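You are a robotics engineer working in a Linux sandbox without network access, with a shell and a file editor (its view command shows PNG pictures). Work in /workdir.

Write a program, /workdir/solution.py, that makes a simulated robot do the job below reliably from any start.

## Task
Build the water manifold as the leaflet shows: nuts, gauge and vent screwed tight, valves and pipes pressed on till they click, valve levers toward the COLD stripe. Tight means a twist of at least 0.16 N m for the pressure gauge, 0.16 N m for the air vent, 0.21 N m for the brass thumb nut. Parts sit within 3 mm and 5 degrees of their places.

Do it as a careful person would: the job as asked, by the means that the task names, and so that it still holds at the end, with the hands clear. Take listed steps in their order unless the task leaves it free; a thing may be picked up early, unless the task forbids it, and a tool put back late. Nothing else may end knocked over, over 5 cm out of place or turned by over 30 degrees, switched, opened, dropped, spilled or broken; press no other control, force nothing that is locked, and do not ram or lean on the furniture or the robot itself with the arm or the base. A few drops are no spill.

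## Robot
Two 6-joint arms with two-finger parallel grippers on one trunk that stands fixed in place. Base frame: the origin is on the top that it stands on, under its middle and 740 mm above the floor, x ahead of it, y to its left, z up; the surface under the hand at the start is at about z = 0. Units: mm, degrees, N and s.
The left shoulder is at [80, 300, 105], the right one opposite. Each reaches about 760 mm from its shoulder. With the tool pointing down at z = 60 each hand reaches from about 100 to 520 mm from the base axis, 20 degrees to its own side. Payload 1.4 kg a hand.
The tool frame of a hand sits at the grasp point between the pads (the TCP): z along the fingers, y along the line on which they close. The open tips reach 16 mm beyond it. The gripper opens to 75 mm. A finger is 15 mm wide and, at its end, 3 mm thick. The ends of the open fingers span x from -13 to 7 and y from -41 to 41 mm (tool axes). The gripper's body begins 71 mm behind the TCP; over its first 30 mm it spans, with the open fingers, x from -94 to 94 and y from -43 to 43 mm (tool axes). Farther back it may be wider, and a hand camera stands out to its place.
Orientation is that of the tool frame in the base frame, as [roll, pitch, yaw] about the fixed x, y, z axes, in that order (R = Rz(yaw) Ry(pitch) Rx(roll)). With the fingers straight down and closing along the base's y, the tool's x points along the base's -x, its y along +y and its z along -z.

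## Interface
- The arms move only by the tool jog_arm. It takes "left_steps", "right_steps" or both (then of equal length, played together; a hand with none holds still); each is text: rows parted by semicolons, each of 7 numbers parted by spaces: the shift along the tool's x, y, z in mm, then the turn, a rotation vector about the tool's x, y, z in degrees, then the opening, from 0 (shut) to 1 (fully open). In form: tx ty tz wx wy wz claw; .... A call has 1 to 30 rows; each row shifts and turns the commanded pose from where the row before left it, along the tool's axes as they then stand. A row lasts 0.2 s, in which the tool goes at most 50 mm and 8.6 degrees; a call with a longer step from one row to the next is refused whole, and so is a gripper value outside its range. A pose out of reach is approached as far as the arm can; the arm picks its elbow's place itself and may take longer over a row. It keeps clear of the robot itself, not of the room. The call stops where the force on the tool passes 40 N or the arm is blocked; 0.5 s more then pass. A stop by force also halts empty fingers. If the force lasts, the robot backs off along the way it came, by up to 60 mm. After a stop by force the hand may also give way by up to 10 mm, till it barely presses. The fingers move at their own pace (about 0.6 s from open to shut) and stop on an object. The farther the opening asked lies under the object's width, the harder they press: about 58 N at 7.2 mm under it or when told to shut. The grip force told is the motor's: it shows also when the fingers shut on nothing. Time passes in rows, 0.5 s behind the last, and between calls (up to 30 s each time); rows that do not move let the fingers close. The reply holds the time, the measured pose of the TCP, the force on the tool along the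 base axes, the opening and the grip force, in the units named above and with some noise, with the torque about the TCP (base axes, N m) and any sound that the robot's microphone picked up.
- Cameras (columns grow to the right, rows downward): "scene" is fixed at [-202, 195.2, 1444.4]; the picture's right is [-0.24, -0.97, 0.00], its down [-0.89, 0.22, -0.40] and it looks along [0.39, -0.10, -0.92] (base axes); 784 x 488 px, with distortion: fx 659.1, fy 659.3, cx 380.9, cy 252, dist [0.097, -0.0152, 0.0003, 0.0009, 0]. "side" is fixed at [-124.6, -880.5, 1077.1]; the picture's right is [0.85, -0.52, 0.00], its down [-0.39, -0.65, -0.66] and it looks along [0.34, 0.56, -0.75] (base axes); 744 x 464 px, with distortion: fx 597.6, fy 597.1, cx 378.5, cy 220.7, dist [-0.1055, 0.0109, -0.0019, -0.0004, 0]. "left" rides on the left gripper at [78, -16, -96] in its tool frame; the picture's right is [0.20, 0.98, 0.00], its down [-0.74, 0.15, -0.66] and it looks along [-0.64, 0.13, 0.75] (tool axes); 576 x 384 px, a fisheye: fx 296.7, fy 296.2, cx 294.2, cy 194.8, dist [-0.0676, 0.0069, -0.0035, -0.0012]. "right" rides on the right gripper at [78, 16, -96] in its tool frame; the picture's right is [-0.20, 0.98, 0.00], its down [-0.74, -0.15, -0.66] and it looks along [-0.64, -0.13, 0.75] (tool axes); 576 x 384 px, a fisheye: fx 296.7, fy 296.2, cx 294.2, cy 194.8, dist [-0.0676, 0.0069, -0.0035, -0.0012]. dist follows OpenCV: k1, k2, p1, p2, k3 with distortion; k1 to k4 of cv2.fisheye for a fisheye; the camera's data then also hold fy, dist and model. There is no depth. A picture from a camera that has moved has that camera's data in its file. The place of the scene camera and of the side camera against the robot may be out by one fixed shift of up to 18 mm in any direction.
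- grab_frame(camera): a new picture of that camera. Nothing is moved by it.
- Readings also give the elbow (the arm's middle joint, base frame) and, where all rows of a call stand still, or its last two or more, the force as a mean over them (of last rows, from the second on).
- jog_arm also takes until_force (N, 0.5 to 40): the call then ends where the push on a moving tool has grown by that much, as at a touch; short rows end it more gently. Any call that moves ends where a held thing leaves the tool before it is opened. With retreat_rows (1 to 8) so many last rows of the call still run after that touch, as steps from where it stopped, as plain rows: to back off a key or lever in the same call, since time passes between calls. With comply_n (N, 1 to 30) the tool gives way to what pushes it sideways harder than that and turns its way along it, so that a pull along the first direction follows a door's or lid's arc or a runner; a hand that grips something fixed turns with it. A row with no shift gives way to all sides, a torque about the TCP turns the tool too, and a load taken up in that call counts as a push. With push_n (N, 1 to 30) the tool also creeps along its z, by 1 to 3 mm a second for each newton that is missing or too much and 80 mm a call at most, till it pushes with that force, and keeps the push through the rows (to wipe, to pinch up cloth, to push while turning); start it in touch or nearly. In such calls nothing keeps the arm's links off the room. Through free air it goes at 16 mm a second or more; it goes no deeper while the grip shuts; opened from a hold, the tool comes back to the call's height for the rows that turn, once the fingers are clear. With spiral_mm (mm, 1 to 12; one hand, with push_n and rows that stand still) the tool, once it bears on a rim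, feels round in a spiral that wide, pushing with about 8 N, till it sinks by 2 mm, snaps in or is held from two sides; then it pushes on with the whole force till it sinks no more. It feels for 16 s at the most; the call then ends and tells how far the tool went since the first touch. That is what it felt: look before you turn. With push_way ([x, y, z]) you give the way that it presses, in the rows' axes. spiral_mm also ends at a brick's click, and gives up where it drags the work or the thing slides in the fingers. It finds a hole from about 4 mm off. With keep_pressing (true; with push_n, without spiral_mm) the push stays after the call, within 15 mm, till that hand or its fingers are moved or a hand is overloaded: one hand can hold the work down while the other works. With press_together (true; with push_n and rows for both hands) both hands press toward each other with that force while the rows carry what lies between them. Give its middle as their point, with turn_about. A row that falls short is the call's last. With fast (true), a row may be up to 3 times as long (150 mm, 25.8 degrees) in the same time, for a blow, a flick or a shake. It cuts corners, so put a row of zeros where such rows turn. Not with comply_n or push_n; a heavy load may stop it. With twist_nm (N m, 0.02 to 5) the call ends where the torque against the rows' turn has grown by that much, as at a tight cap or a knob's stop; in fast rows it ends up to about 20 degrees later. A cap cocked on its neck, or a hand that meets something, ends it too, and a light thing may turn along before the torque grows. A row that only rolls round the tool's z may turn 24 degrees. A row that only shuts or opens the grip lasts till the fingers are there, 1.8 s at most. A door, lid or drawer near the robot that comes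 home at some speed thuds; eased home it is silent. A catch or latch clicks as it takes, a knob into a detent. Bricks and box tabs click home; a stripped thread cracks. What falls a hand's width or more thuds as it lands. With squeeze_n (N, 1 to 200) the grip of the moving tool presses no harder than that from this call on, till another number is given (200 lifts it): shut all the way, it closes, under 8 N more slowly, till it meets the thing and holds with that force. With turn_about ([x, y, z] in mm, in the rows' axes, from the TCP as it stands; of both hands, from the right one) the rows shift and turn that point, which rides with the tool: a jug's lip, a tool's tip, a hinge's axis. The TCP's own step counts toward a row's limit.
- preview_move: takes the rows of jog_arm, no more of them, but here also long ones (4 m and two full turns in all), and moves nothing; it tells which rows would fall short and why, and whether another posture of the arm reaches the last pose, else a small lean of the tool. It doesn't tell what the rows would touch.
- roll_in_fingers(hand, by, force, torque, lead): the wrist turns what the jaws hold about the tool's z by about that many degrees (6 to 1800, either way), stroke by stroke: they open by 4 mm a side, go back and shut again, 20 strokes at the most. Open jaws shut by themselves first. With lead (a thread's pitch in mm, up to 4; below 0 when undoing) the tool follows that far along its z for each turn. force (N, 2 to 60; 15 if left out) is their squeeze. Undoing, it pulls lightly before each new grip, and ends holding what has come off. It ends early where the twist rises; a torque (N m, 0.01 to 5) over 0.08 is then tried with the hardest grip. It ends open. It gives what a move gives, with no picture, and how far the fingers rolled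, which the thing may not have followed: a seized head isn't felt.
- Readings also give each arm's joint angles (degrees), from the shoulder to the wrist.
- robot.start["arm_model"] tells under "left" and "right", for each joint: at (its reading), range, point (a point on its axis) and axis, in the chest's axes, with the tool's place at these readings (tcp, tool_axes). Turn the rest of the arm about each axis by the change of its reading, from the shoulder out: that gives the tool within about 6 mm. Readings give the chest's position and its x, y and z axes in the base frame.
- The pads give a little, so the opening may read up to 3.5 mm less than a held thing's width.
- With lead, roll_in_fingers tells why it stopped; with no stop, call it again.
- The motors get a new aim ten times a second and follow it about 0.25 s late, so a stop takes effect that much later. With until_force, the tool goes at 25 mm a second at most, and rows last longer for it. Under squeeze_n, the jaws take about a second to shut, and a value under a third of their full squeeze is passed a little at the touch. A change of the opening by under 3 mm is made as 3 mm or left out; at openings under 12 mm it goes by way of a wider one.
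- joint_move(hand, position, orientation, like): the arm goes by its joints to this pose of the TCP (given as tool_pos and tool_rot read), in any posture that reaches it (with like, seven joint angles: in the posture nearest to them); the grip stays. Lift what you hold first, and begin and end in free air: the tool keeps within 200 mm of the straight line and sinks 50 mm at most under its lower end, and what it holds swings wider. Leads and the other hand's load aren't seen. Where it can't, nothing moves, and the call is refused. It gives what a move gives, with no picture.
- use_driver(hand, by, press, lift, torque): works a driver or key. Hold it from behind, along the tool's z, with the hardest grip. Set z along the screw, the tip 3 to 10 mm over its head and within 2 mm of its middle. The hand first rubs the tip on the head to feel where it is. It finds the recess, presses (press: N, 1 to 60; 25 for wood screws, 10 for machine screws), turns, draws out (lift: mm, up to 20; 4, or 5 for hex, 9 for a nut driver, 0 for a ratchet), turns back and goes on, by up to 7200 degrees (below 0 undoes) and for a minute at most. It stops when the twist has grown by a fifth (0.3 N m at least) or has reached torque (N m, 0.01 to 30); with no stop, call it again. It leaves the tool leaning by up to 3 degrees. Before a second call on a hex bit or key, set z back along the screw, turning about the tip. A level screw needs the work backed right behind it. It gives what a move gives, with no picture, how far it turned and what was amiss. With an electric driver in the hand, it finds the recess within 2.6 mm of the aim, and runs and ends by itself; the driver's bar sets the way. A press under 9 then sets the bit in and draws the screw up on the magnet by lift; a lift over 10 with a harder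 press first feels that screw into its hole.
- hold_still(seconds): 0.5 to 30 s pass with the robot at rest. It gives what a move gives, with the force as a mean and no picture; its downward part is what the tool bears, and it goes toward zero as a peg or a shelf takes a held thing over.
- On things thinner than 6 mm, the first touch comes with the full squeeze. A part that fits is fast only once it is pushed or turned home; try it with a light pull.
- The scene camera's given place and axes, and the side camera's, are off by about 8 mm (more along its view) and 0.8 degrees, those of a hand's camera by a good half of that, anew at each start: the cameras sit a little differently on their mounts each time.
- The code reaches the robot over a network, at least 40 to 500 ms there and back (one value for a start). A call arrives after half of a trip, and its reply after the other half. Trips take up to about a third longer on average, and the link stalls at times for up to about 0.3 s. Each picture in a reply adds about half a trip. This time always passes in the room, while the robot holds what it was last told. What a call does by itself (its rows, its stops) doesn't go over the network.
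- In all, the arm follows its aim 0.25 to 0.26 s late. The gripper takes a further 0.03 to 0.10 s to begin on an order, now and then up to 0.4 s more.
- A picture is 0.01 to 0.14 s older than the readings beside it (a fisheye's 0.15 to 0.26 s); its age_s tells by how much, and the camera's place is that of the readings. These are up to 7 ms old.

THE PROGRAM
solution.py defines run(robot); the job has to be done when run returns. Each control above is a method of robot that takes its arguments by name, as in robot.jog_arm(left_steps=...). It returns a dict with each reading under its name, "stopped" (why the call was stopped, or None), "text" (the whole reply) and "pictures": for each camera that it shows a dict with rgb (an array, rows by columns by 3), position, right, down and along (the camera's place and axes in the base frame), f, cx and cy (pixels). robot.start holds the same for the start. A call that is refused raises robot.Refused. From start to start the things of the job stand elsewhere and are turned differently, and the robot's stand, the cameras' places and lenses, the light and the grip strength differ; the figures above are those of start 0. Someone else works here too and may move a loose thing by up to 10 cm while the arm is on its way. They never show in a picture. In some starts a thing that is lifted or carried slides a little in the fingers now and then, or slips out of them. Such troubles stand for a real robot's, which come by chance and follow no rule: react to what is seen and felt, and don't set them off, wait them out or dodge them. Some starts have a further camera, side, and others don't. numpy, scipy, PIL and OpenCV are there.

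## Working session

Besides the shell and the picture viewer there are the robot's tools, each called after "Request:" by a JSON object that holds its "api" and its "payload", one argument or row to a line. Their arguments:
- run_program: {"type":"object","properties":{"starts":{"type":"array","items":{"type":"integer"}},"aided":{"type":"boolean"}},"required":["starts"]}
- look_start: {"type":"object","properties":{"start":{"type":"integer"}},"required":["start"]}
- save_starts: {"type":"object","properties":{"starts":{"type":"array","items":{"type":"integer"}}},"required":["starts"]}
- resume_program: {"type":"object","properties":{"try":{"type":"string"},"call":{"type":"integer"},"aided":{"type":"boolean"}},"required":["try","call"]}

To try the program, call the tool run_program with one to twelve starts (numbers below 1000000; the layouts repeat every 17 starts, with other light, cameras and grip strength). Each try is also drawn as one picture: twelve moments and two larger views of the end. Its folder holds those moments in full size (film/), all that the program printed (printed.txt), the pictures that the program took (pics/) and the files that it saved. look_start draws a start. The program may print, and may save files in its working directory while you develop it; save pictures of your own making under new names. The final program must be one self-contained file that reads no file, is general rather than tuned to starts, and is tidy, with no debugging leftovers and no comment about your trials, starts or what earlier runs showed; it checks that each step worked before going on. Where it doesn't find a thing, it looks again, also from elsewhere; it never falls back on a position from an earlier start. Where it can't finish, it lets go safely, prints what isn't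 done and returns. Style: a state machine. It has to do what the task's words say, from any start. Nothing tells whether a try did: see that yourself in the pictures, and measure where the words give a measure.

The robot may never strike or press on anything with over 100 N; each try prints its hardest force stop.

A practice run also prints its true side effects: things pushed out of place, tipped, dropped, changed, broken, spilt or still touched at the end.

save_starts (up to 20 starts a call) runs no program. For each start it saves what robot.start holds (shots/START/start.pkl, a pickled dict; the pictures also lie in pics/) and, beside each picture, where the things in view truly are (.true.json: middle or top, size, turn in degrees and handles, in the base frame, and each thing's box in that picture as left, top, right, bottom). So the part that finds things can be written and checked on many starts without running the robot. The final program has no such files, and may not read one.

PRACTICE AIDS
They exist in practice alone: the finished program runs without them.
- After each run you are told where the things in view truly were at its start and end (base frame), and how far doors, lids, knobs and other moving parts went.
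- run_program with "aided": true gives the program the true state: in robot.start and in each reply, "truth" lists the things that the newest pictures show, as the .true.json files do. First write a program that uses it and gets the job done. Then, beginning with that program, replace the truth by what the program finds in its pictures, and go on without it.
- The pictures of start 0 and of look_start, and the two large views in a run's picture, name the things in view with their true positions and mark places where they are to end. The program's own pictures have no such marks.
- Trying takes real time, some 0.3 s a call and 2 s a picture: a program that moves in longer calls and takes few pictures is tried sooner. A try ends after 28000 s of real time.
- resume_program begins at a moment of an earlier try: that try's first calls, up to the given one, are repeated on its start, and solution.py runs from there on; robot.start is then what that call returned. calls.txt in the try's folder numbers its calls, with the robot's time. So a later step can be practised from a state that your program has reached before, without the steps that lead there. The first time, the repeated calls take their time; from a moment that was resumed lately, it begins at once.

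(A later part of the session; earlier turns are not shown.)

```bash
cd /workdir && cat src/06_hand.py
```

```text
# ------------------------------------------------------------------------------------- hands

FULL_OPENING = 75
FRICTION_LEAD = np.array([0.25, 0.49, 0.52, 0.38, 0.36, 0.39])
DOWNWARD = np.array([1.0, 1.0, 1.0, -1.0, 1.0, 1.0])
STIFFNESS = np.radians([80.0, 80.0, 80.0, 10.0, 10.0, 10.0])
MOST_DROOP = np.array([0.8, 1.4, 1.8, 1.8, 1.2, 1.0])
RUN_UP = np.array([6.0, 4.0, 2.7, 1.3, 0.5, 0.0])


class Setback(Exception):
    """A step did not come off; the state machine looks again and starts that part anew."""


class Astray(Setback):
    """The plate is not where it was."""


class Hand:
    """One arm with its gripper and camera."""

    def __init__(self, robot, name):
        self.robot, self.name, self.side = robot, name, SIDE[name]
        self.arm, self.opening, self.slack = Arm(self.side), FULL_OPENING, 0.0
        self.reply, self.rested, self.clicks, self.calibrated = robot.start, True, 0, False
        self.aim, self.adrift = self.read_pose(), False
        self.q = inverse(self.side, self.aim)
        self.carry(0.0, np.zeros(3))
        picture = robot.start["pictures"][name]
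        self.mount, self.tone = inv(self.aim) @ given_pose(picture), wood_tone([picture["rgb"]])
        self.lens = View(picture, self.mount, self.tone)
        self.blind = self.lens.mask([(gripper_solids(FULL_OPENING), np.eye(4))], 6).astype(np.uint8)

    def reading(self, what):
        return self.reply[f"{self.name}_{what}"]

    def read_pose(self):
        T = shift(*self.reading("tool_pos"))
        T[:3, :3] = Rotation.from_euler("xyz", self.reading("tool_rot"), degrees=True).as_matrix()
        return T

    @property
    def tool(self):
        return self.arm.tool(self.q, self.slack)

    @property
    def width(self):
        return float(self.reading("grip_width"))

    def carry(self, weight, centre):
        """Allows from now on for a weight that hangs at a point of the tool."""
        self.weight, self.centre, self.droop, self.strain = weight, centre, np.zeros(6), np.zeros(6)

    def strain_for(self, q, force, point):
        """How far the soft joints' aims must lie beyond them to exert a force at a point of the tool."""
        return jacobian(self.side, q + self.arm.zeros, point)[:, :3] @ force / STIFFNESS

    def allowance(self, q):
        return self.droop + self.strain_for(q, UP * self.weight, self.centre)

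    def note(self, reply):
        self.reply = reply
        q = inverse(self.side, self.read_pose())
        moved, self.q = q - self.q, q
        self.slack = float(np.clip(self.slack - moved[0] / Arm.PLAY[0], -1, 1))
        heard = reply["text"].partition("heard:")[2].partition("\n")[0]
        self.clicks += "snap" in heard or "click" in heard

    def rows(self, poses):
        """The text that takes the commanded pose through these read poses."""
        steps = [np.r_[untwist(inv(A) @ B), self.opening / FULL_OPENING]
                 for A, B in itertools.pairwise([self.aim, *poses])]
        return "; ".join(" ".join(f"{value:.4f}" for value in step) for step in steps)

    def play(self, poses, rest=False, **options):
        """Runs through read poses, and tells why that stopped early, if it did."""
        poses, self.rested = np.array([*poses, *[poses[-1]] * 2 * rest]), False
        for some in (poses[first:first + 30] for first in range(0, len(poses), 30)):
            steps = {f"{self.name}_steps": self.rows(some)}
            try:
                if self.huddled(some) and "fall short" in self.robot.preview_move(**steps)["text"]:
                    self.arm.wariness += 4
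                    raise Setback(f"the {self.name} arm would meet the robot")
                reply = self.robot.jog_arm(**steps, **options)
            except self.robot.Refused as refusal:
                raise Setback(f"a move of the {self.name} arm was refused") from refusal
            self.aim = some[-1]
            self.note(reply)
            if reply["stopped"]:
                self.aim, self.strain, self.adrift = self.read_pose(), np.zeros(6), False
                return reply["stopped"]
            if "out of reach" in reply["text"]:
                self.anchor()
                return "it is out of reach"
        self.rested = rest
        return None

    def huddled(self, poses):
        """Whether the tool moves close to the robot's own body."""
        places = poses[:, :3, 3]
        near = min(norm(places - shoulder(self.side)).min(), norm(places[:, :2] - MAST).min() + 50) < 230
        return near and max(gap(self.aim, poses[-1])) > 3

    def anchor(self):
        """Makes sure of the commanded pose again, which the robot has changed on its own."""
        self.aim, self.strain, self.adrift = self.read_pose(), np.zeros(6), True
        with contextlib.suppress(self.robot.Refused):
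            self.note(self.robot.joint_move(hand=self.name, position=self.reading("tool_pos"),
                                            orientation=self.reading("tool_rot"), like=self.reading("joint angles")))
            self.adrift = False

    def set_opening(self, opening):
        self.opening = opening
        self.play([self.aim])

    def paced(self, q, speeds):
        """Read poses along a close-set joint path, one a row, at speeds in mm a row."""
        T = forward(self.side, q)
        step = inv(T[:-1]) @ T[1:]
        turns = np.degrees(Rotation.from_matrix(step[:, :3, :3]).magnitude())
        along = np.r_[0, np.cumsum(np.maximum(norm(step[:, :3, 3]), 4.6 * turns) + 1e-6)]
        limits = np.broadcast_to(speeds, len(q)).astype(float)
        limits[[0, -1]] = 10.0
        speeds = np.sqrt((limits ** 2 + 36 * np.abs(along[:, None] - along)).min(1))
        rows = np.r_[0, np.cumsum(np.diff(along) / speeds[1:])]
        marks = np.linspace(0, rows[-1], int(rows[-1]) + 2)[1:]
        return list(forward(self.side, np.stack([np.interp(marks, rows, joint) for joint in q.T], 1)))

    def follow(self, waypoints, roomy, speed=80.0):
        """Moves along a joint path, at that speed where the given test finds room and slowly elsewhere."""
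        goal = waypoints[-1]
        way = np.sign(goal - next((q for q in waypoints[::-1] if travel_cost(q, goal) > 1), goal))
        q = close_set([inverse(self.side, self.aim), *waypoints[1:-1],
                       goal + way * FRICTION_LEAD + self.allowance(goal)])
        self.strain = np.zeros(6)
        stopped = self.play(self.paced(q, np.where(roomy(q), speed, 24.0)), rest=True, fast=True)
        distance, angle = gap(forward(self.side, self.q), forward(self.side, goal))
        if not stopped and (self.adrift or distance > 20 or angle > 6):
            self.anchor()
        if stopped or distance > 20 or angle > 6:
            raise Setback(f"the {self.name} arm did not get there: {stopped or 'it fell short'}")

    def joints_for(self, goal, slack):
        wanted = self.arm.exact(goal, slack)
        if self.arm.room(wanted) < 0:
            raise Setback(f"the {self.name} arm does not reach")
        return wanted

    def steer(self, aims, **options):
        """Runs through joint aims, one a row, with rows put in between where they lie too far apart."""
        aims = np.clip(aims, LIMITS[:, 0] + 0.3, LIMITS[:, 1] - 0.3)
        rows, before = [], inverse(self.side, self.aim)
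        for q in aims:
            distance, angle = gap(forward(self.side, before), forward(self.side, q))
            count = int(max(distance / 42, angle / 8.2) / (2.5 if options.get("fast") else 1)) + 1
            rows += list(np.linspace(before, q, count + 1)[1:])
            before = q
        return self.play(list(forward(self.side, np.array(rows))), **options)

    def glide(self, goal, mm=8.0, **options):
        """Takes the tool straight to a world pose, so many mm a row, and tells why it stopped early."""
        wanted = self.joints_for(goal, self.slack)
        change, held = wanted - self.q, inverse(self.side, self.aim) - self.strain
        lead, still = np.sign(change) * FRICTION_LEAD + self.allowance(wanted), self.q + self.allowance(wanted)
        moving, self.strain = np.abs(change) > 0.25, np.zeros(6)
        held = np.clip(held, still - FRICTION_LEAD, still + FRICTION_LEAD)
        start, end = (forward(self.side, np.where(moving, q + lead, held)) for q in (self.q, wanted))
        move = untwist(inv(start) @ end)
        count = int(max(norm(move[:3]) / mm, norm(move[3:]) / 4)) + 1
        poses = np.array([start @ twist(move * k / count) for k in range(1, count + 1)])
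        return self.steer(inverse(self.side, poses), **options)

    def exert(self, forces, point, **options):
        """Bears on what the tool touches with these forces, one a row, without turning."""
        base = inverse(self.side, self.aim) - self.strain
        strains = np.array([self.strain_for(self.q, force, point) for force in forces])
        self.strain = strains[-1]
        return self.steer(base + strains, **options)

    def relax(self):
        """Lets the joints' aims come to where the joints are, so that nothing springs on opening."""
        self.strain = np.zeros(6)
        self.steer(np.linspace(inverse(self.side, self.aim), self.q, 3)[1:])

    def sweep(self, tools, push=0.0, **options):
        """Lets the fingers come to their opening, then runs through world poses, pushing down."""
        q = np.array([self.joints_for(T, 0.0) for T in tools])
        aims = q + np.sign(np.gradient(q, axis=0)) * FRICTION_LEAD + self.droop
        aims += [self.strain_for(posture, -UP * push, np.zeros(3)) for posture in q]
        self.strain = np.zeros(6)
        return self.steer([inverse(self.side, self.aim), *aims[1:], q[-1] + self.droop], **options)

    def settle(self, goal, within):
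        """Comes to a pose with a slow run-up of all joints, which friction upsets least."""
        wanted = self.joints_for(goal, -1.0)
        for _ in range(2):
            path = wanted + self.allowance(wanted) + DOWNWARD * FRICTION_LEAD * (1 - RUN_UP[:, None])
            path = np.clip(path, LIMITS[:, 0] + 0.3, LIMITS[:, 1] - 0.3)
            lead_in = self.paced(close_set([inverse(self.side, self.aim), path[0]]), 30.0)
            if self.play(lead_in + list(forward(self.side, path))):
                raise Setback(f"the {self.name} hand met something")
            miss = self.tool[:3, 3] - goal[:3, 3]
            if norm(miss * [1, 1, 0.4]) < within:
                return
            learnt = np.array([0.3, 0.6, 0.6, 0.6, 0.4, 0.4]) * (wanted - self.q)
            self.droop = np.clip(self.droop + learnt, -MOST_DROOP, MOST_DROOP)
        if norm(miss[:2]) > 5:
            self.droop = np.zeros(6)
            self.anchor()
            raise Setback(f"the {self.name} hand does not come to rest where it should")

    def picture(self):
        if not self.rested:
            self.play([self.aim])
        return self.robot.grab_frame(camera=self.name)["pictures"][self.name]

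    def view_of(self, picture, q, slack):
        tool = self.arm.tool(q, slack)
        view = View(picture, tool @ self.mount, self.tone)
        view.cover = [(gripper_solids(round(self.width)), tool), *arm_bodies(self.side, q)[:2]]
        return view

    def coverage(self, q, points):
        """For each of many postures, how well the camera makes out parts at these points."""
        cameras = self.arm.frames(q)[-1] @ self.mount
        uv = self.lens.pixel(apply(inv(cameras), points))
        shows = self.lens.inside(uv, 20) & (sample(self.blind, uv) == 0)
        return shows * sight_value(cameras[:, None, :3, 3], points)

    def find_mount(self, pictures):
        """Places the camera on the hand by the open fingers, which stand still in its pictures."""
        self.tone = wood_tone([p["rgb"] for p in pictures])
        steady = np.mean([p["rgb"] for p in pictures], 0).astype(np.uint8)
        view = View({**pictures[0], "rgb": steady}, self.mount, self.tone)
        light = np.log(steady[..., 1] + 4.0)
        dark = sigmoid((np.percentile(light[200:300, 120:460], 30) + 0.3 - light) / 0.08)
        view.set_colours(np.eye(7)[WOOD] * (1 - dark[..., None]) + np.eye(7)[BLACK] * dark[..., None])
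        fingers = fit(view, gripper_solids(FULL_OPENING), np.eye(4), belief(np.eye(4), 4, 0.5),
                      reaches=(20, 12, 8, 5, 3, 2, 2))
        if fingers.score > 0.6:
            self.mount = inv(fingers.pose) @ self.mount
        return fingers.score > 0.6


class Calibration:
    """A Kalman filter over the errors of both arms and the plate's place, fed with plate views."""

    def __init__(self, hands, plate):
        self.hands = hands
        self.state = np.r_[Arm.USUAL, Arm.USUAL, plate[:2, 3], heading(plate[:3, 0])]
        self.covariance = np.diag(np.r_[Arm.SPREAD, Arm.SPREAD, 50, 50, 10] ** 2)

    @staticmethod
    def plate_of(state):
        return shift(*state[24:26]) @ turn("z", state[26])

    @property
    def plate(self):
        return self.plate_of(self.state)

    def loosen(self, mm, degrees, plate=None):
        """Allows for the plate having been moved."""
        self.covariance[24:, 24:] += np.diag([mm, mm, degrees]) ** 2
        if plate is not None:
            self.state[24:] = np.r_[plate[:2, 3], heading(plate[:3, 0])]

    def update(self, hand, q, slack, view, found):
        first = 12 * self.hands.index(hand)
        used = np.r_[first:first + 12, 24:27]
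        measured = inv(view.pose) @ found.pose

        def miss(state):
            camera = Arm(hand.side, state[first:first + 12]).tool(q, slack) @ hand.mount
            return untwist(inv(self.plate_of(state)) @ camera @ measured)

        lever = np.eye(6)
        lever[:3, 3:] = np.radians(np.cross(inv(measured)[:3, 3], np.eye(3)).T)
        noise = (np.linalg.inv(found.information + np.eye(6) * 1e-4)
                 + lever @ np.diag([0.45] * 3 + [0.13] * 3) ** 2 @ lever.T)
        state, steps = self.state, np.eye(27)
        for _ in range(3):
            error, J = miss(state), np.zeros((6, 27))
            J[:, used] = np.stack([(miss(state + 0.01 * steps[k]) - error) * 100 for k in used], 1)
            spread = J @ self.covariance @ J.T + noise
            surprise = error + J @ (self.state - state)
            if surprise @ np.linalg.solve(spread, surprise) > 40:
                self.loosen(3, 1)
                spread = J @ self.covariance @ J.T + noise
            gain = self.covariance @ J.T @ np.linalg.inv(spread)
            state = self.state - gain @ surprise
        if surprise @ np.linalg.solve(spread, surprise) > 100:
            return False
        self.state, self.covariance = state, self.covariance - gain @ spread @ gain.T
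        for k, each in enumerate(self.hands):
            each.arm = Arm(each.side, state[12 * k:12 * k + 12])
        return True


def sight_value(eye, points):
    """How well parts at these points of the table can be made out from a camera's place."""
    distance = norm(points - eye)
    return np.clip((eye[..., 2] / distance - 0.45) / 0.3, 0, 1) * np.clip((620 - distance) / 220, 0, 1)


def viewpoints(arm, target, distance):
    """Postures whose camera sees a point between the fingertips, and how steeply each looks down."""
    yaw, tilt, way = grid(range(-180, 180, 15), (0, 12, 24, 36, 50, 65), range(-90, 91, 30)).T
    outward = heading(np.asarray(target) - shoulder(arm.side))
    T = turn("z", outward + way) @ turn("y", 180 - tilt) @ turn("z", yaw)
    sight = T[:, :3, :3] @ unit([-0.43, 0.1 * arm.side, 0.9])
    T[:, :3, 3] = target - sight * distance - T[:, :3, :3] @ [78, -16 * arm.side, -96]
    return arm.solve(T), angle_between(sight, -UP)
```

```bash
cd /workdir && cat src/11_joints.py src/05_terrain.py
```

```text
# ------------------------------------------------------------------------- making the joints

OFFSETS = grid(*[np.arange(-6, 6.1, 0.5)] * 2)
PRESSES, THUMB_PRESSES = (22.0, 29.0, 36.0), (26.0, 34.0, 50.0)
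LONGEST_STROKE, TRIAL_STROKE, RUNNING_TWIST, ALIGN_LOSS = 205.0, 56.0, 0.3, 2.5


class Groping:
    """Where a hole may lie about the place at which it was seen, given where a part has not gone in."""

    def __init__(self, play, sight):
        along = OFFSETS @ unit(sight[:2])
        spread = (along / 1.5) ** 2 + (norm(OFFSETS) ** 2 - along ** 2) / 1.1 ** 2
        self.play, self.chances = play, (1 + spread / 4) ** -3.0

    def best(self):
        return OFFSETS[(sigmoid((self.play - norm(OFFSETS[:, None] - OFFSETS)) / 0.45) @ self.chances).argmax()]

    def missed(self, offset):
        self.chances *= 1 - 0.85 * sigmoid((self.play - norm(OFFSETS - offset)) / 0.35)


class Fitter(Crew):
    """A crew that can bring parts onto their seats and make them fast."""

    def sight_seat(self, view, step):
        """A step's seat as a close view has it, which is what counts for the hand that took the view."""
        bench = self.bench
        found = fit(view, bench.assembly([step]), bench.plate, belief(bench.plate, (3, 3, 1.5), (0.3, 0.3, 0.8)),
                    [part.body for part in bench.loose], (12, 7, 4, 2, 2))
        if found.score < 0.36:
            if not self.plate_confirmed:
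                raise Astray("the plate is not where it was")
            return bench.plate @ step.seat
        bench.plate = levelled(bench.plate @ twist(0.4 * untwist(inv(bench.plate) @ found.pose)))
        if step.carrier is None:
            return found.pose @ step.seat
        kind, carrier = step.carrier.kind, found.pose @ step.carrier.seat
        prior = belief(carrier, (0.5, 0.5, 0.15), (0.1, 0.1, 2.0 if kind.radius < 50 else 0.15))
        rest = [(bench.assembly([step, step.carrier]), found.pose)]
        refined = fit(view, kind.solids, carrier, prior, rest, (5, 3, 2))
        return (refined.pose if refined.score > 0.4 else carrier) @ inv(step.carrier.seat) @ step.seat

    def see_placed(self, step):
        """What the busy hand's camera makes of a placed part."""
        view = self.look(self.busy)
        pose = self.sight_seat(view, step) @ shift(z=step.rise)
        prior = belief(pose, (1.5, 1.5, 3.0), (1.0, 1.0, 4.0))
        found = fit(view, step.kind.solids, pose, prior, self.bench.bodies([step]), (8, 5, 3, 2))
        return Sighting(Evidence(view), step.kind, found), untwist(inv(pose) @ found.pose)

    def foot(self, seat):
        """Where the held part's foot is, from its seat along the world's axes."""
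        return (self.hold.pose - seat)[:3, 3]

    def peck(self, joint, seat, groping):
        """Tries once to lower the held part onto its seat. Returns the seat as felt, or None."""
        hand, offset = self.hold.hand, groping.best()
        tool = shift(*offset) @ self.hold.tool_for(seat)
        hand.settle(shift(z=joint.entry + 3) @ tool, 1.2)
        hand.glide(shift(z=joint.probe) @ tool, 3.5)
        foot = self.foot(seat)
        groping.missed(foot[:2])
        if foot[2] < joint.caught and norm(foot[:2] - offset) < joint.play + 4:
            return shift(*foot[:2]) @ seat
        self.back_off(joint, tool)
        return None

    def back_off(self, joint, tool):
        self.hold.hand.glide(leaned(self.hold.hand.arm, shift(z=joint.entry + 8) @ tool), 6)

    def lay(self, step, seat):
        """Lowers a part that is in its guides all the way. Tells whether it stays on its seat."""
        self.hold.hand.glide(shift(z=-2) @ self.hold.tool_for(seat @ shift(step.joint.bias)), 5)
        step.fast = self.foot(seat)[2] < 8
        return step.fast

    def bear_down(self, hand, point, forces, slipped):
        """Presses harder and harder at a point of the tool until something clicks, and tells whether it did."""
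        clicks, last = hand.clicks, 4.0
        for force in forces:
            stopped = hand.exert(-UP * np.linspace(last, force, 5)[1:, None], point)
            last = force
            if stopped or hand.clicks > clicks or slipped():
                break
        if not stopped:
            hand.exert(-UP * np.linspace(last, 0, 3)[1:, None], point)
        return hand.clicks > clicks

    def press(self, step, seat):
        """Presses the held part home, or leaves that to the fingertips if the hand leans too much for it.

        A valve that slides all the way and does not click is upside down.
        """
        hold, hand, clicks = self.hold, self.hold.hand, self.hold.hand.clicks
        hand.glide(shift(z=1) @ hold.tool_for(seat), 4)
        step.fast, slack = hand.clicks > clicks, self.foot(seat)[2] < 3.5 and not step.kind.round
        if step.fast or tilt_of(hand.tool) > 26:
            return True
        point = apply(hold.grasp, step.kind.middle * UP)
        step.fast = self.bear_down(hand, point, PRESSES, lambda: self.foot(seat)[2] < -11)
        if slack and not step.fast:
            self.back_off(step.joint, hold.tool_for(seat))
            hold.grasp = hold.grasp @ step.kind.over
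            hold.part.turn_by(step.kind.over)
            raise Setback(f"the {step.kind.name} is upside down")
        return True

    def face_thread(self, step):
        """Turns the held part's frame to where the longest first stroke begins."""
        hold, seat = self.hold, self.bench.plate @ step.seat @ shift(z=step.rise)
        start, span = longest_arc(self.terrain(hold.hand), seat, inv(hold.grasp), hold.width,
                                  top_of(step.kind, seat), step.joint.entry + 6 - step.rise)
        hold.grasp, hold.span = hold.grasp @ turn("z", -start), np.clip(span, 10, LONGEST_STROKE)

    def screw_on(self, step, seat):
        """Gives the held part its first turn, and tells by a light pull whether the thread has taken it."""
        hold, hand = self.hold, self.hold.hand
        turns = np.linspace(0, hold.span, int(hold.span / 8) + 2)
        hand.sweep(hold.tool_for(shift(z=step.rise) @ seat @ turn("z", -turns)), 3.0)
        before = hand.tool
        if hold.span > 140:
            hand.glide(leaned(hand.arm, shift(z=6.5) @ before), 3)
            if hand.tool[2, 3] - before[2, 3] > 3.8:
                hand.glide(leaned(hand.arm, shift(z=step.joint.entry + 8 - step.rise) @ before), 6)
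                raise Setback(f"the thread has not taken the {step.kind.name}")
        step.turned = hold.span
        return True

    def face_step(self, hand, step, above, opening):
        """Goes above a placed part with empty fingers, and returns its seat as seen from there."""
        self.go_above(hand, above, opening)
        seat = self.sight_seat(self.look(hand), step)
        hand.opening = opening
        return seat

    def come_over(self, step, holds, width, height, opening=None, extra_costs=0.0):
        """Brings empty fingers to a height over the best of some holds on a placed part. Returns hand and pose."""
        tools = self.bench.plate @ step.seat @ holds
        terrains = [self.terrain(hand, [step]) for hand in self.hands]
        costs = np.array([pose_costs(terrain, lifted(tools, GRIP_SLACK), width, 0.0, height) + extra_costs
                          + 3 * (hand is not self.busy) for hand, terrain in zip(self.hands, terrains)])
        if costs.min() >= NEVER:
            raise Setback(f"no finger gets to the {step.kind.name}")
        k, best = np.unravel_index(costs.argmin(), costs.shape)
        if opening is None:
            opening = widest_opening(terrains[k], tools[best], width)
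        tool = self.face_step(self.hands[k], step, shift(z=height) @ tools[best], opening) @ holds[best]
        self.hands[k].settle(shift(z=height) @ tool, 1.5)
        return self.hands[k], tool

    def thumb(self, step):
        """Presses a placed part home from above with the fingertips, which stay apart over a valve's bore."""
        yaw, tilt = grid(range(0, 360, 15), (0, 8, 16, 24, 32)).T
        holds = shift(z=step.kind.top) @ turn("z", yaw) @ turn("y", 180 - tilt) @ shift(*-FINGERTIP)
        height, opening = step.joint.entry + 4, 0 if step.kind.round else 14
        hand, tool = self.come_over(step, holds, opening, height, opening, tilt / 6)
        clicks = hand.clicks
        hand.glide(tool, 4)
        step.fast = hand.clicks > clicks or self.bear_down(hand, FINGERTIP, THUMB_PRESSES, lambda: False)
        hand.set_opening(0)
        hand.glide(shift(z=height) @ tool, 8, rest=True)
        hand.set_opening(opening_for(30, WIDE_GAP))

    def align(self, step, yaw):
        """Turns a valve on its stub until its lever points straight at the cold stripe."""
        kind, height = step.kind, 34.0
        holds = kind.grips[(kind.widths == kind.widths[0]) & (tilt_of(kind.grips) < 21)]
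        hand, tool = self.come_over(step, turn("z", yaw) @ holds, kind.widths[0], height)
        opening = hand.opening
        try:
            if not hand.glide(tool):
                hand.set_opening(0)
                start, centre = hand.tool, apply(hand.tool, (-1.0, 0.0, 4.0))
                hand.sweep(np.array([turned_about(centre, -angle * UP) @ start
                                     for angle in np.linspace(0, yaw + np.sign(yaw) * ALIGN_LOSS, 6)]))
        finally:
            self.withdraw(hand, opening, shift(z=height) @ tool)

    def best_strokes(self, step):
        """The hand and the hold that turn a placed part the farthest at a stroke, and that arc."""
        kind, options = step.kind, []
        seat = self.bench.plate @ step.seat @ shift(z=GRIP_SLACK)
        for hand in self.hands:
            terrain = self.terrain(hand, [step])
            for hold, width in zip(kind.grips, kind.widths):
                if tilt_of(hold) < 21:
                    start, span = longest_arc(terrain, seat, hold, width, top_of(kind, seat) + step.rise, step.rise)
                    span = min(span, LONGEST_STROKE)
                    merit = span - 3 * tilt_of(hold) + 10 * (hand is self.busy)
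                    options += [(merit, hand, turn("z", start) @ hold, width, span)] * bool(span >= 30)
        if not options:
            raise Setback(f"no hand can turn the {kind.name}")
        return max(options, key=lambda option: option[0])[1:]

    def screw_down(self, step):
        """Runs a placed part down its thread, stroke by stroke, until it withstands the twist time and again.

        The reckoned torque is noisy, so a stall counts for less while the thread has not had its full turns.
        Fingers that go on for long after those are slipping on a tight part.
        """
        hand, hold, width, span = self.best_strokes(step)
        terrain, joint = self.terrain(hand, [step]), step.joint

        def tools(seat, turns):
            return shift(z=step.rise) @ seat @ turn("z", -turns) @ hold

        def above(tool):
            return hovering(hand.arm, tool, top_of(step.kind, seat) + step.rise)

        seat, stalls = self.bench.plate @ step.seat, 0
        opening = min(widest_opening(terrain, lifted(tool, GRIP_SLACK), width)
                      for tool in tools(seat, np.linspace(0, span, 24)))
        seat = seen = self.face_step(hand, step, above(tools(seat, 0.0)), opening)
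        hand.settle(above(tools(seat, 0.0)), 1.8)
        try:
            hand.glide(tools(seat, 0.0))
            for _ in range(int(max(joint.degrees - step.turned, 0) / span) + 26):
                arc = min(span, joint.degrees - 25 - step.turned)
                trial = stalls > 0 or arc < 30
                angles = np.linspace(0, min(span, TRIAL_STROKE), 28) if trial else np.linspace(0, arc, int(arc / 8) + 2)
                twist_nm = joint.twist if trial else RUNNING_TWIST
                reached, stalled = self.stroke(hand, tools(seat, angles), twist_nm, trial)
                if abs(hand.width - width) > 5:
                    raise Setback(f"the {step.kind.name} is not between the fingers")
                step.turned, stalls = step.turned + reached, (stalls + 1) * stalled
                beyond, drift = step.turned - joint.degrees, (hand.tool @ inv(hold) - seat)[:2, 3]
                step.fast = beyond > 420 or beyond > -25 and stalls >= 4 or beyond > -400 and stalls >= 8
                if step.fast:
                    break
                if not stalled and norm(drift) < 4:
                    seat = shift(*np.clip((seat - seen)[:2, 3] + 0.35 * drift, -4, 4)) @ seen
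                hand.opening = opening
                hand.sweep(tools(seat, np.r_[np.linspace(max(reached, 8), 6, int(reached / 15) + 2), 2, 0]), fast=True)
        finally:
            self.withdraw(hand, opening, above(hand.tool))

    @staticmethod
    def stroke(hand, tools, twist_nm, with_care):
        """Shuts the fingers and turns them through poses. Returns how far they got, and whether they stalled."""
        hand.opening = 0
        if with_care:
            hand.set_opening(0)
        stopped = hand.sweep(tools, 2.0, twist_nm=twist_nm) or ""
        first, middle, now = (heading(T[:3, 1]) for T in (tools[0], tools[len(tools) // 2], hand.tool))
        return max(wrap(first - middle) + wrap(middle - now), 0), "torque" in stopped or "twist" in stopped


# ------------------------------------------------------------------- obstacles and free paths

CELL = 2.5
CORNER = np.array([-250.0, -1100.0])
MAP_SHAPE = (440, 840)
TALL = 2000.0
TIGHT, NEAR, WIDE, ROOMY = range(4)
MARGINS = (2.5, 7.5, 15.0, 45.0)
HEADROOM = (1.5, 1.5, 10.0, 35.0)
PARKED = np.array([0.0, -35.0, 95.0, -15.0, 90.0, 0.0])
BODY_POINTS = np.vstack([
    grid((-96, -74), (-42, -21, 0, 21, 42), (-51,)), grid((-50, -27, -4), (-42, -21, 0, 21, 42), (-62,)),
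    grid((-96, -4), (-42, 0, 42), (-80, -102)), ring(32, -125, 8, (-44, 0)), ring(32, -160, 8, (-44, 0)),
    grid((15, 35, 55), (-12, 12), (-94,)), grid((72, 94), (-30, -10, 10, 30), (-91, -122))])
BODY_BERTHS, FINGER_BERTH = np.interp(BODY_POINTS[:, 0], (-70, -4, 15), (72, 65, 48)), 44.0


def cells(xy):
    """Row and column of places in the maps."""
    index = ((xy - CORNER) / CELL + 0.5).astype(np.int32)
    return (np.clip(index[..., 0], 0, MAP_SHAPE[0] - 1), np.clip(index[..., 1], 0, MAP_SHAPE[1] - 1))


def map_places():
    return np.moveaxis(np.indices(MAP_SHAPE), 0, -1) * CELL + CORNER


def grown(heights, by):
    square, cross = np.ones((3, 3), np.uint8), cv2.getStructuringElement(cv2.MORPH_CROSS, (3, 3))
    for k in range(round(by / CELL)):
        heights = cv2.dilate(heights, square if k % 2 else cross)
    return heights


def height_map(bodies):
    pieces = [apply(T, piece) for solids, T in bodies for solid in solids for piece in solid.pieces]
    heights = np.zeros(MAP_SHAPE, np.float32)
    for P in sorted(pieces, key=lambda P: P[:, 2].max()):
        corners = ((P[:, 1::-1] - CORNER[::-1]) / CELL).round().astype(np.int32)
        cv2.fillConvexPoly(heights, cv2.convexHull(corners), max(float(P[:, 2].max()), 0.0))
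    return heights


@functools.cache
def finger_points(opening):
    """Points all over both fingers, close enough together that no part fits between them."""
    points = []
    for s in (-1, 1):
        corners = finger_corners(opening, s)
        for a, b, count in zip(corners, corners[1:], (1, 2, 1, 2, 2)):
            for section in np.linspace(a, b, count, endpoint=False):
                front, edge, back, _ = section
                steps = int(norm(edge - back) / 13) + 2
                points += [front, *np.linspace(edge, back, steps)]
        points += list(np.linspace(*corners[-1, 1:3], 5))
    return np.array(points)


class Terrain:
    """How high everything stands that one arm has to keep clear of.

    Long ways are to stay above the floor, for what has not been seen or has been moved since.
    """

    def __init__(self, heights, arm, floor):
        self.arm, self.maps = arm, []
        heights = heights.copy()
        self.add_column(heights, shoulder(-arm.side), 65)
        self.add_column(heights, MAST, 58)
        self.links = grown(heights, MARGINS[ROOMY])
        self.add_column(self.links, MAST, 66 + MARGINS[ROOMY])
        self.add_column(heights, shoulder(arm.side), 55, 110.0)
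        for before, now in itertools.pairwise((0,) + MARGINS[:ROOMY]):
            heights = grown(heights, now - before)
            self.maps.append(heights)
        self.maps[WIDE:] = np.maximum(heights, floor), np.maximum(self.links, floor)

    @staticmethod
    def add_column(heights, place, radius, top=TALL):
        row, column = cells(np.asarray(place, float)[:2])
        cv2.circle(heights, (int(column), int(row)), round(radius / CELL), top, -1)

    def clear(self, points, level):
        floor = self.maps[level][cells(points[..., :2])] + HEADROOM[level]
        return (points[..., 2] >= floor).all(-1)

    def admits(self, q, opening, level, load=None):
        """Which of many postures leave room for the arm, its fingers and the points it carries."""
        ok = self.arm.room(q) > 1.0
        frames = self.arm.frames(q[ok])
        elbow, wrist, roll, tool = frames[2], frames[3], frames[5], frames[6] @ self.arm.tip
        links = np.concatenate([apply(elbow, [(0, 0, 0), (-60, 0, 80), (-60, 0, 160)]),
                                apply(wrist, [(0, 0, 0)]), apply(roll, [(0, 0, 0)])], -2)
        body = apply(tool, BODY_POINTS)
        body[..., 2] -= np.minimum(0.06 * body[..., 2], 4)
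        free = self.clear(links, ROOMY) & self.clear(body, max(level, NEAR))
        points = finger_points(opening) if load is None else np.vstack([finger_points(opening), load])
        free[free] = self.clear(apply(tool[free], points), level)
        folded = free & (norm(tool[:, :3, 3] - shoulder(self.arm.side)) < 420)
        near = apply(inv(frames[1][folded]) @ tool[folded], np.vstack([BODY_POINTS, points]))
        near[..., 2] -= near[..., 2].clip(0, UPPER_ARM)
        berths = np.r_[BODY_BERTHS, np.full(len(points), FINGER_BERTH)] + self.arm.wariness
        free[folded] = (norm(near) > berths).all(-1)
        ok[ok] = free
        return ok


def raised(q, by, drawn_in=0.0):
    """The posture with the shoulder leaned back, which lifts the hand."""
    lifted = q + np.array([0, -by - drawn_in, drawn_in, 0, 0, 0])
    return np.clip(lifted, LIMITS[:, 0] + 3, LIMITS[:, 1] - 3) if by or drawn_in else q


JOINT_SWEEP = np.array([8.0, 8.0, 7.0, 4.5, 3.5, 3.0])


def travel_cost(a, b):
    return norm((a - b) * JOINT_SWEEP)


def close_set(waypoints):
    return np.vstack([np.linspace(a, b, int(travel_cost(a, b) / 6) + 3)
                      for a, b in itertools.pairwise(waypoints)])


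def ways_up(arm, q):
    """Postures above a given one: straight up where the arm can, else leaning out or drawn back."""
    side, tool = arm.side, forward(arm.side, q)
    across = np.cross(UP, unit((tool[:3, 3] - shoulder(side)) * [1, 1, 0]))
    found = [q]
    for height in (25, 50, 85, 130, 190):
        options = inverse(side, np.array([shift(z=height) @ turned_about(tool[:3, 3], -lean * across) @ tool
                                          for lean in (0, 5, 10, 18, 30)]))
        found += list(options[arm.room(options) > 2][:1])
    return found + [raised(q, *lift) for lift in ((8, 0), (18, 0), (32, 0), (48, 0), (12, 20), (25, 35))]


def find_path(terrain, start, goal, opening, load=None, may_escape=True):
    """Joint waypoints from start to goal, or None. Margins narrow only close to both ends."""
    for zones in (((70, 1e9, WIDE), (35, 70, NEAR), (12, 35, TIGHT)),
                  ((170, 1e9, WIDE), (80, 170, NEAR), (25, 80, TIGHT))):
        path = search_path(terrain, start, goal, opening, load, zones)
        if path is not None:
            return path
    above = ways_up(terrain.arm, start)[2]
    if may_escape and not terrain.admits(start[None], opening, WIDE, load)[0]:
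        path = find_path(terrain, above, goal, opening, load, False)
    return path and [start, *path]


def search_path(terrain, start, goal, opening, load, zones):
    known = {}

    def free(a, b):
        key = (a.tobytes(), b.tobytes())
        if key not in known:
            q = np.linspace(a, b, int(travel_cost(a, b) / 12) + 2)
            away = np.minimum(travel_cost(q, start), travel_cost(q, goal))
            known[key] = all(terrain.admits(q[(away > low) & (away <= high)], opening, level, load).all()
                             for low, high, level in zones)
        return known[key]

    def cost(path):
        return sum(travel_cost(a, b) for a, b in itertools.pairwise(path))

    exits = [q for q in ways_up(terrain.arm, start) if free(start, q)]
    entries = [q for q in ways_up(terrain.arm, goal) if free(q, goal)]
    for path in sorted(([start, a, b, goal] for a in exits for b in entries), key=cost):
        if free(path[1], path[2]):
            return path
    chance = np.random.default_rng(len(known))
    stops = np.clip(raised((start + goal) / 2, 25) + chance.normal(0, 1, (400, 6)) * [30, 25, 30, 30, 30, 60],
                    LIMITS[:, 0] + 3, LIMITS[:, 1] - 3)
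    stops = stops[terrain.admits(stops, opening, WIDE, load)]
    for stop in sorted(stops, key=lambda q: cost([start, q, goal]))[:60]:
        before = next((a for a in exits if free(a, stop)), None)
        after = None if before is None else next((b for b in entries if free(stop, b)), None)
        if after is not None:
            return [start, before, stop, after, goal]
    return None
```

```bash
cd /workdir && cat src/07_recognition.py && grep -n "def fit" -A60 src/03_vision.py | head -120 && cat tools/t71.py tools/ed.py
```

```text
# ------------------------------------------------------------------------------- recognition

def square(size):
    return np.ones((size, size), np.uint8)


def shoulder_range(places):
    return np.minimum(*(norm(places[..., :2] - shoulder(side)[:2]) for side in SIDE.values()))


def in_workspace(places):
    return (places[..., 0] > 20) & (shoulder_range(places) < 740) & (shoulder_range(places) > 80)


class Evidence:
    """For each colour, how much each pixel of a view speaks for or against a part being there."""

    def __init__(self, view):
        chances = view.chances.copy()
        brass = cv2.add(view.chances[..., BRASS], view.chances[..., COPPER] // 2)
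        chances[..., BRASS] = cv2.morphologyEx(brass, cv2.MORPH_CLOSE, square(5))
        chances[..., RED:COPPER] = cv2.dilate(chances[..., RED:COPPER], square(3))
        chances = chances / np.float32(255)
        self.view, self.wood = view, chances[..., WOOD]
        self.votes = 1.4 * chances - 0.4 - 0.6 * self.wood[..., None] * (1 - chances)
        self.votes[..., GREY] += 0.5 * self.wood + 0.3 * chances[..., BLACK]
        shade = sigmoid((view.tone[2] - 0.7 - np.log(view.rgb[..., 1] + np.float32(4))) / 0.1)
        self.votes[..., BLACK] = np.maximum(self.votes[..., BLACK], 1.2 * shade * self.wood - 1)
        self.open = view.inside(np.moveaxis(np.indices(self.wood.shape)[::-1], 0, -1), 1)
        self.hide(~self.open | view.mask(view.cover, 4))
        self.uncovered, self.raw_votes = self.open.copy(), self.votes.copy()

    def hide(self, mask):
        self.open &= ~mask
        self.votes[mask] = 0

    def show(self, mask):
        """Counts pixels again whose known bodies are in fact covered by a part."""
        mask = mask & self.uncovered
        self.open |= mask
        self.votes[mask] = self.raw_votes[mask]

    def explain(self, bodies):
        """Sets aside the colours of known bodies, but not those of what may lie on them."""
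        mask = self.view.mask(bodies, 2)
        self.open &= ~mask
        self.votes[mask] = self.votes[mask].clip(0)
        for colour in range(GREY, COPPER + 1):
            own = [([solid for solid in solids if solid.colour == colour], T) for solids, T in bodies]
            self.votes[self.view.mask(own, 3), colour] = 0

    def seeds(self, colour, reach):
        """Pixel places spread over the patches of one colour that lie on the table within reach."""
        patch = (self.votes[..., colour] > 0.2).astype(np.uint8)
        if colour in (BLACK, GREY):
            patch = cv2.morphologyEx(cv2.morphologyEx(patch, cv2.MORPH_CLOSE, square(3)), cv2.MORPH_OPEN, square(3))
        _, labels, stats, centres = cv2.connectedComponentsWithStats(patch)
        sizes = norm(self.view.on_level(centres, 15.0) - self.view.eye) / self.view.focal[0]
        found = []
        for k in np.flatnonzero(stats[1:, 4] * sizes[1:] ** 2 > (80 if colour in NAMES else 150)) + 1:
            pixels = np.argwhere(labels == k)[:, ::-1].astype(np.float32)
            count = int(len(pixels) * sizes[k] ** 2 / 900)
            found.append(centres[k])
            if 1 < count < min(9, len(pixels)):
                cv2.setRNGSeed(0)
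                found += list(cv2.kmeans(pixels, count, None, (3, 8, 1.0), 1, cv2.KMEANS_PP_CENTERS)[2])
        found = np.array(found, float).reshape(-1, 2)
        places = self.view.on_level(found, 15.0)
        return found[(self.view.rays(found)[:, 2] < -0.3) & in_workspace(places)
                     & (norm(places - self.view.eye) < reach)]

    def weigh(self, kind, poses, offsets=np.zeros((1, 2)), most=220):
        """For each pose and each shift in the picture: the area that speaks for it, shows, and faces us."""
        step = slice(None, None, max(1, len(kind.skin.points) // most))
        skin, view = kind.skin, self.view
        points = apply(poses, skin.points[step])
        facing = (skin.normals[step] @ np.swapaxes(poses[:, :3, :3], 1, 2) * unit(view.eye - points)).sum(-1)
        weights = np.maximum(facing, 0) * skin.areas[step] * step.step
        if kind.radius < 50:
            ways = (apply(inv(poses), [view.eye])[:, 0] - kind.middle) @ Skin.WAYS.T
            weights *= np.array([skin.exposed(int(way))[step] for way in ways.argmax(1)])
        uv = (view.project(points)[:, None] + offsets[:, None] + 0.5).astype(np.int32)
        rows, columns = np.clip(uv[..., 1], 0, len(self.open) - 1), np.clip(uv[..., 0], 0, self.open.shape[1] - 1)
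        votes = (self.votes[rows, columns, skin.colours[step]] * weights[:, None]).sum(-1)
        return votes, (self.open[rows, columns] * weights[:, None]).sum(-1), weights.sum(-1)

    def guess(self, kind, seed, mark, rest):
        """The best pose of one rest that puts a mark near a seed, its votes, and their share of its area."""
        upright = abs(rest[2, 2]) > 0.99
        yaws = np.arange(0, 1 if kind.round and upright else 180 if kind is CLAMP else 360, kind.yaw_step)
        poses = turn("z", yaws) @ rest
        marks = apply(poses, [mark])[:, 0]
        place = self.view.on_level(seed, marks[0, 2])
        poses[:, :3, 3] += place - marks
        stride = 5.0 * self.view.focal[0] / norm(place - self.view.eye)
        for steps in ((-1, 0, 1), (-1.8, -1.2, -0.6, 0, 0.6, 1.2, 1.8)):
            offsets = grid(steps, steps) * stride
            votes, shown, whole = self.weigh(kind, poses, offsets)
            poses, (i, j) = poses[np.argsort(-votes.max(1))[:3]], np.unravel_index(votes.argmax(), votes.shape)
        moved = self.view.on_level(seed + offsets[j], place[2]) - place
        return shift(*moved) @ poses[0], votes[i, j], votes[i, j] / max(shown[i, j], 0.6 * whole[i])

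    def on_wood(self, kind, T):
        """Whether a thing is ringed by the table, which the pictures on the leaflet are not."""
        around = self.view.project(ring(kind.radius + 12, 0, 36, apply(T, kind.middle)))
        known = self.view.inside(around) & (sample(self.open.astype(np.uint8), around[None])[0] > 0)
        return known.sum() < 10 or sample(self.wood, around[None])[0, known].mean() > 0.3


class Sighting:
    """A part's fitted pose in a view, and how well the colours there bear it out."""

    def __init__(self, evidence, kind, found):
        self.kind, self.fit, self.pose = kind, found, found.pose
        self.centre = apply(found.pose, kind.middle)
        self.support, shown, whole = (float(x.flat[0]) for x in evidence.weigh(kind, found.pose[None], most=600))
        self.visible, self.share = shown / whole, self.support / max(shown, 0.5 * whole)
        nearness = min(1.0, (240 / norm(self.centre - evidence.view.eye)) ** 0.7)
        self.refuted = self.visible > 0.6 and self.share < 0.15 - 1.2 * (1 - nearness)
        self.quality = found.score * np.clip(self.share / 0.55, 0, 1) * min(1.0, 0.3 + self.visible) * nearness

    @property
    def worth(self):
        return self.support * self.fit.score ** 2

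    @property
    def clear(self):
        return self.share > 0.38 and self.fit.score > 0.45

    def confirms(self, part):
        """Whether this is a known part for sure. One that has just been set down needs less to show for it."""
        distance = norm(self.centre - part.centre)
        if part.handled and distance < 7:
            return self.share > 0.38 and self.fit.score > 0.36
        return self.share > 0.42 and self.fit.score > 0.6 and (part.kind is not CLAMP or distance < 7)


def examine(evidence, kind, T, others=(), reaches=(10, 6, 3, 2)):
    """Fits a loose part's outline from a rough pose."""
    height, lean = (5.0, 8.0) if kind in (CLAMP, VENT, GAUGE) else (2.5, 3.0)
    prior = belief(T, (25, 25, height), (lean, lean, 15))
    return Sighting(evidence, kind, fit(evidence.view, kind.solids, T, prior, others, reaches))


def fit_plate(view, solids, T):
    """Fits the plate, with what is on it, from a pose that may be a few centimetres off."""
    poses, offsets = T @ turn("z", np.arange(-8, 9, 2.0)), grid(*[np.arange(-48, 49, 4.0)] * 2)
    votes = Evidence(view).weigh(PLATE, poses, offsets, 300)[0]
    i, j = np.unravel_index(votes.argmax(), votes.shape)
    T = shift(*(view.on_level(view.project(T[:3, 3]) + offsets[j], T[2, 3]) - T[:3, 3])) @ poses[i]
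    return fit(view, solids, T, belief(T, 30, 6), reaches=(25, 14, 8, 5, 3, 2, 2))


def recognise(evidence, kinds, others=(), reach=2500.0, reaches=(8, 5, 3, 2)):
    """All parts of these kinds that a view shows, the clearest first. They are hidden in the evidence."""
    tried, sightings = [], []
    for colour in sorted({colour for kind in kinds for colour, _ in kind.marks}):
        for seed in evidence.seeds(colour, reach):
            guesses = [(kind, *evidence.guess(kind, seed, mark, rest)) for kind in kinds
                       for c, mark in kind.marks if c == colour for rest in kind.rests]
            for kind, T, _, _ in sorted((g for g in guesses if g[3] > 0.25), key=lambda g: -g[2])[:3]:
                if not any(kind is other and max(gap(T, pose)) < 6 for other, pose in tried):
                    tried.append((kind, T))
                    sightings.append(examine(evidence, kind, T, others, reaches))
    found = []
    for sighting in sorted(sightings, key=lambda s: -s.worth):
        sighting = Sighting(evidence, sighting.kind, sighting.fit)
        if sighting.clear and evidence.on_wood(sighting.kind, sighting.pose):
            found.append(sighting)
            evidence.hide(evidence.view.mask([(sighting.kind.solids, sighting.pose)], 2))
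    return found


def spot_plate(views):
    """The plate's rough pose from the view that shows it best, or None."""
    found = [sighting for view in views for sighting in recognise(Evidence(view), [PLATE])]
    return levelled(max(found, key=lambda sighting: sighting.worth).pose) if found else None
329:def fit(view, solids, T, prior, others=(), reaches=(8, 4, 2), anchor=None):
330-    """Moves a body from pose T until its outline lies on the picture's edges."""
331-    anchor = T if anchor is None else anchor
332-    for reach in reaches:
333-        outline = trace(view, solids, T, others, 4.5 if reach > 5 else 3.0)
334-        if len(outline.points) < 8:
335-            return Fit(T, np.zeros((6, 6)))
336-        for _ in range(2):
337-            uv, J = outline_slopes(view, T, outline)
338-            offset, clarity = view.edges(uv, outline, reach)
339-            clarity, x, away = clarity * (clarity > 0.15), np.zeros(6), untwist(inv(anchor) @ T)
340-            for scale in reach * np.array([0.6, 0.4, 0.25, 0.25]):
341-                weight = clarity / ((1 + ((offset - J @ x) / scale) ** 2) * max(1.0, scale)) ** 2
342-                information = (J.T * weight) @ J
343-                x = np.linalg.solve(information + prior, J.T @ (weight * offset) - prior @ away)
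344-            T = T @ twist(x)
345-    found = np.minimum(2 * clarity, 1) * np.exp(-0.5 * ((offset - J @ x) / 0.9) ** 2)
346-    return Fit(T, information, float(np.average(found, weights=outline.weight)), len(found))
from lg import *
import sys
FL=turn('z',180)
def edges(f): return f.score*f.count
for n in range(85,97):
  R=f'016_start{n}'
  for e in each(R):
    if e['t']>330: break
    if e['plate'] is None or not e['loose']: continue
    v=None
    for k,T,q,h in e['loose']:
        if 'bar' not in k: continue
        tr=[t for t in (e['truth'] or []) if k.split()[0]+' banded' in t['name']]
        if not tr or tr[0]['tilt']>10: continue
        if v is None: v=vw(e); ev=Evidence(v); C=crew_of(e,n)
        kind=KINDS[k]; s0=Sighting(ev,kind,Fit(T,None)); d=norm(s0.centre-v.eye)
        if s0.visible<.3 or d>640 or norm(s0.centre-tr[0]['centre'])>30: continue
        if abs(wrap(heading(T[:3,0])-tr[0]['yaw']))>90: T=T@FL
        oth=[b.body for b in C.bench.loose if b.kind is not kind]+C.bench.built()
        a=examine(ev,kind,T,oth); b=examine(ev,kind,a.pose@FL,oth,(3,2))
        va=ev.weigh(kind,np.array([a.pose,a.pose@FL]),most=2000)[0][:,0]
        print(n,e['n'],k[:3],f'd{d:.0f} vis{s0.visible:.2f} sc {a.fit.score:.2f} {b.fit.score:.2f} n {a.fit.count} {b.fit.count} de {edges(a.fit)-edges(b.fit):.0f} sh {a.share:.2f} {b.share:.2f} dv {va[0]-va[1]:.0f}')
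def sub(p,a,b,n=1):
    import glob
    p=glob.glob('/workdir/src/'+p+'*')[0] if not p.startswith('/') else p; s=open(p).read(); assert a in s,(p,a); open(p,'w').write(s.replace(a,b) if n==0 else s.replace(a,b,n))
def cut(p,a,b,new):
    import glob
    p=glob.glob('/workdir/src/'+p+'*')[0] if not p.startswith('/') else p; s=open(p).read(); i=s.index(a); j=s.index(b,i) if b else len(s); open(p,'w').write(s[:i]+new+s[j:])
```

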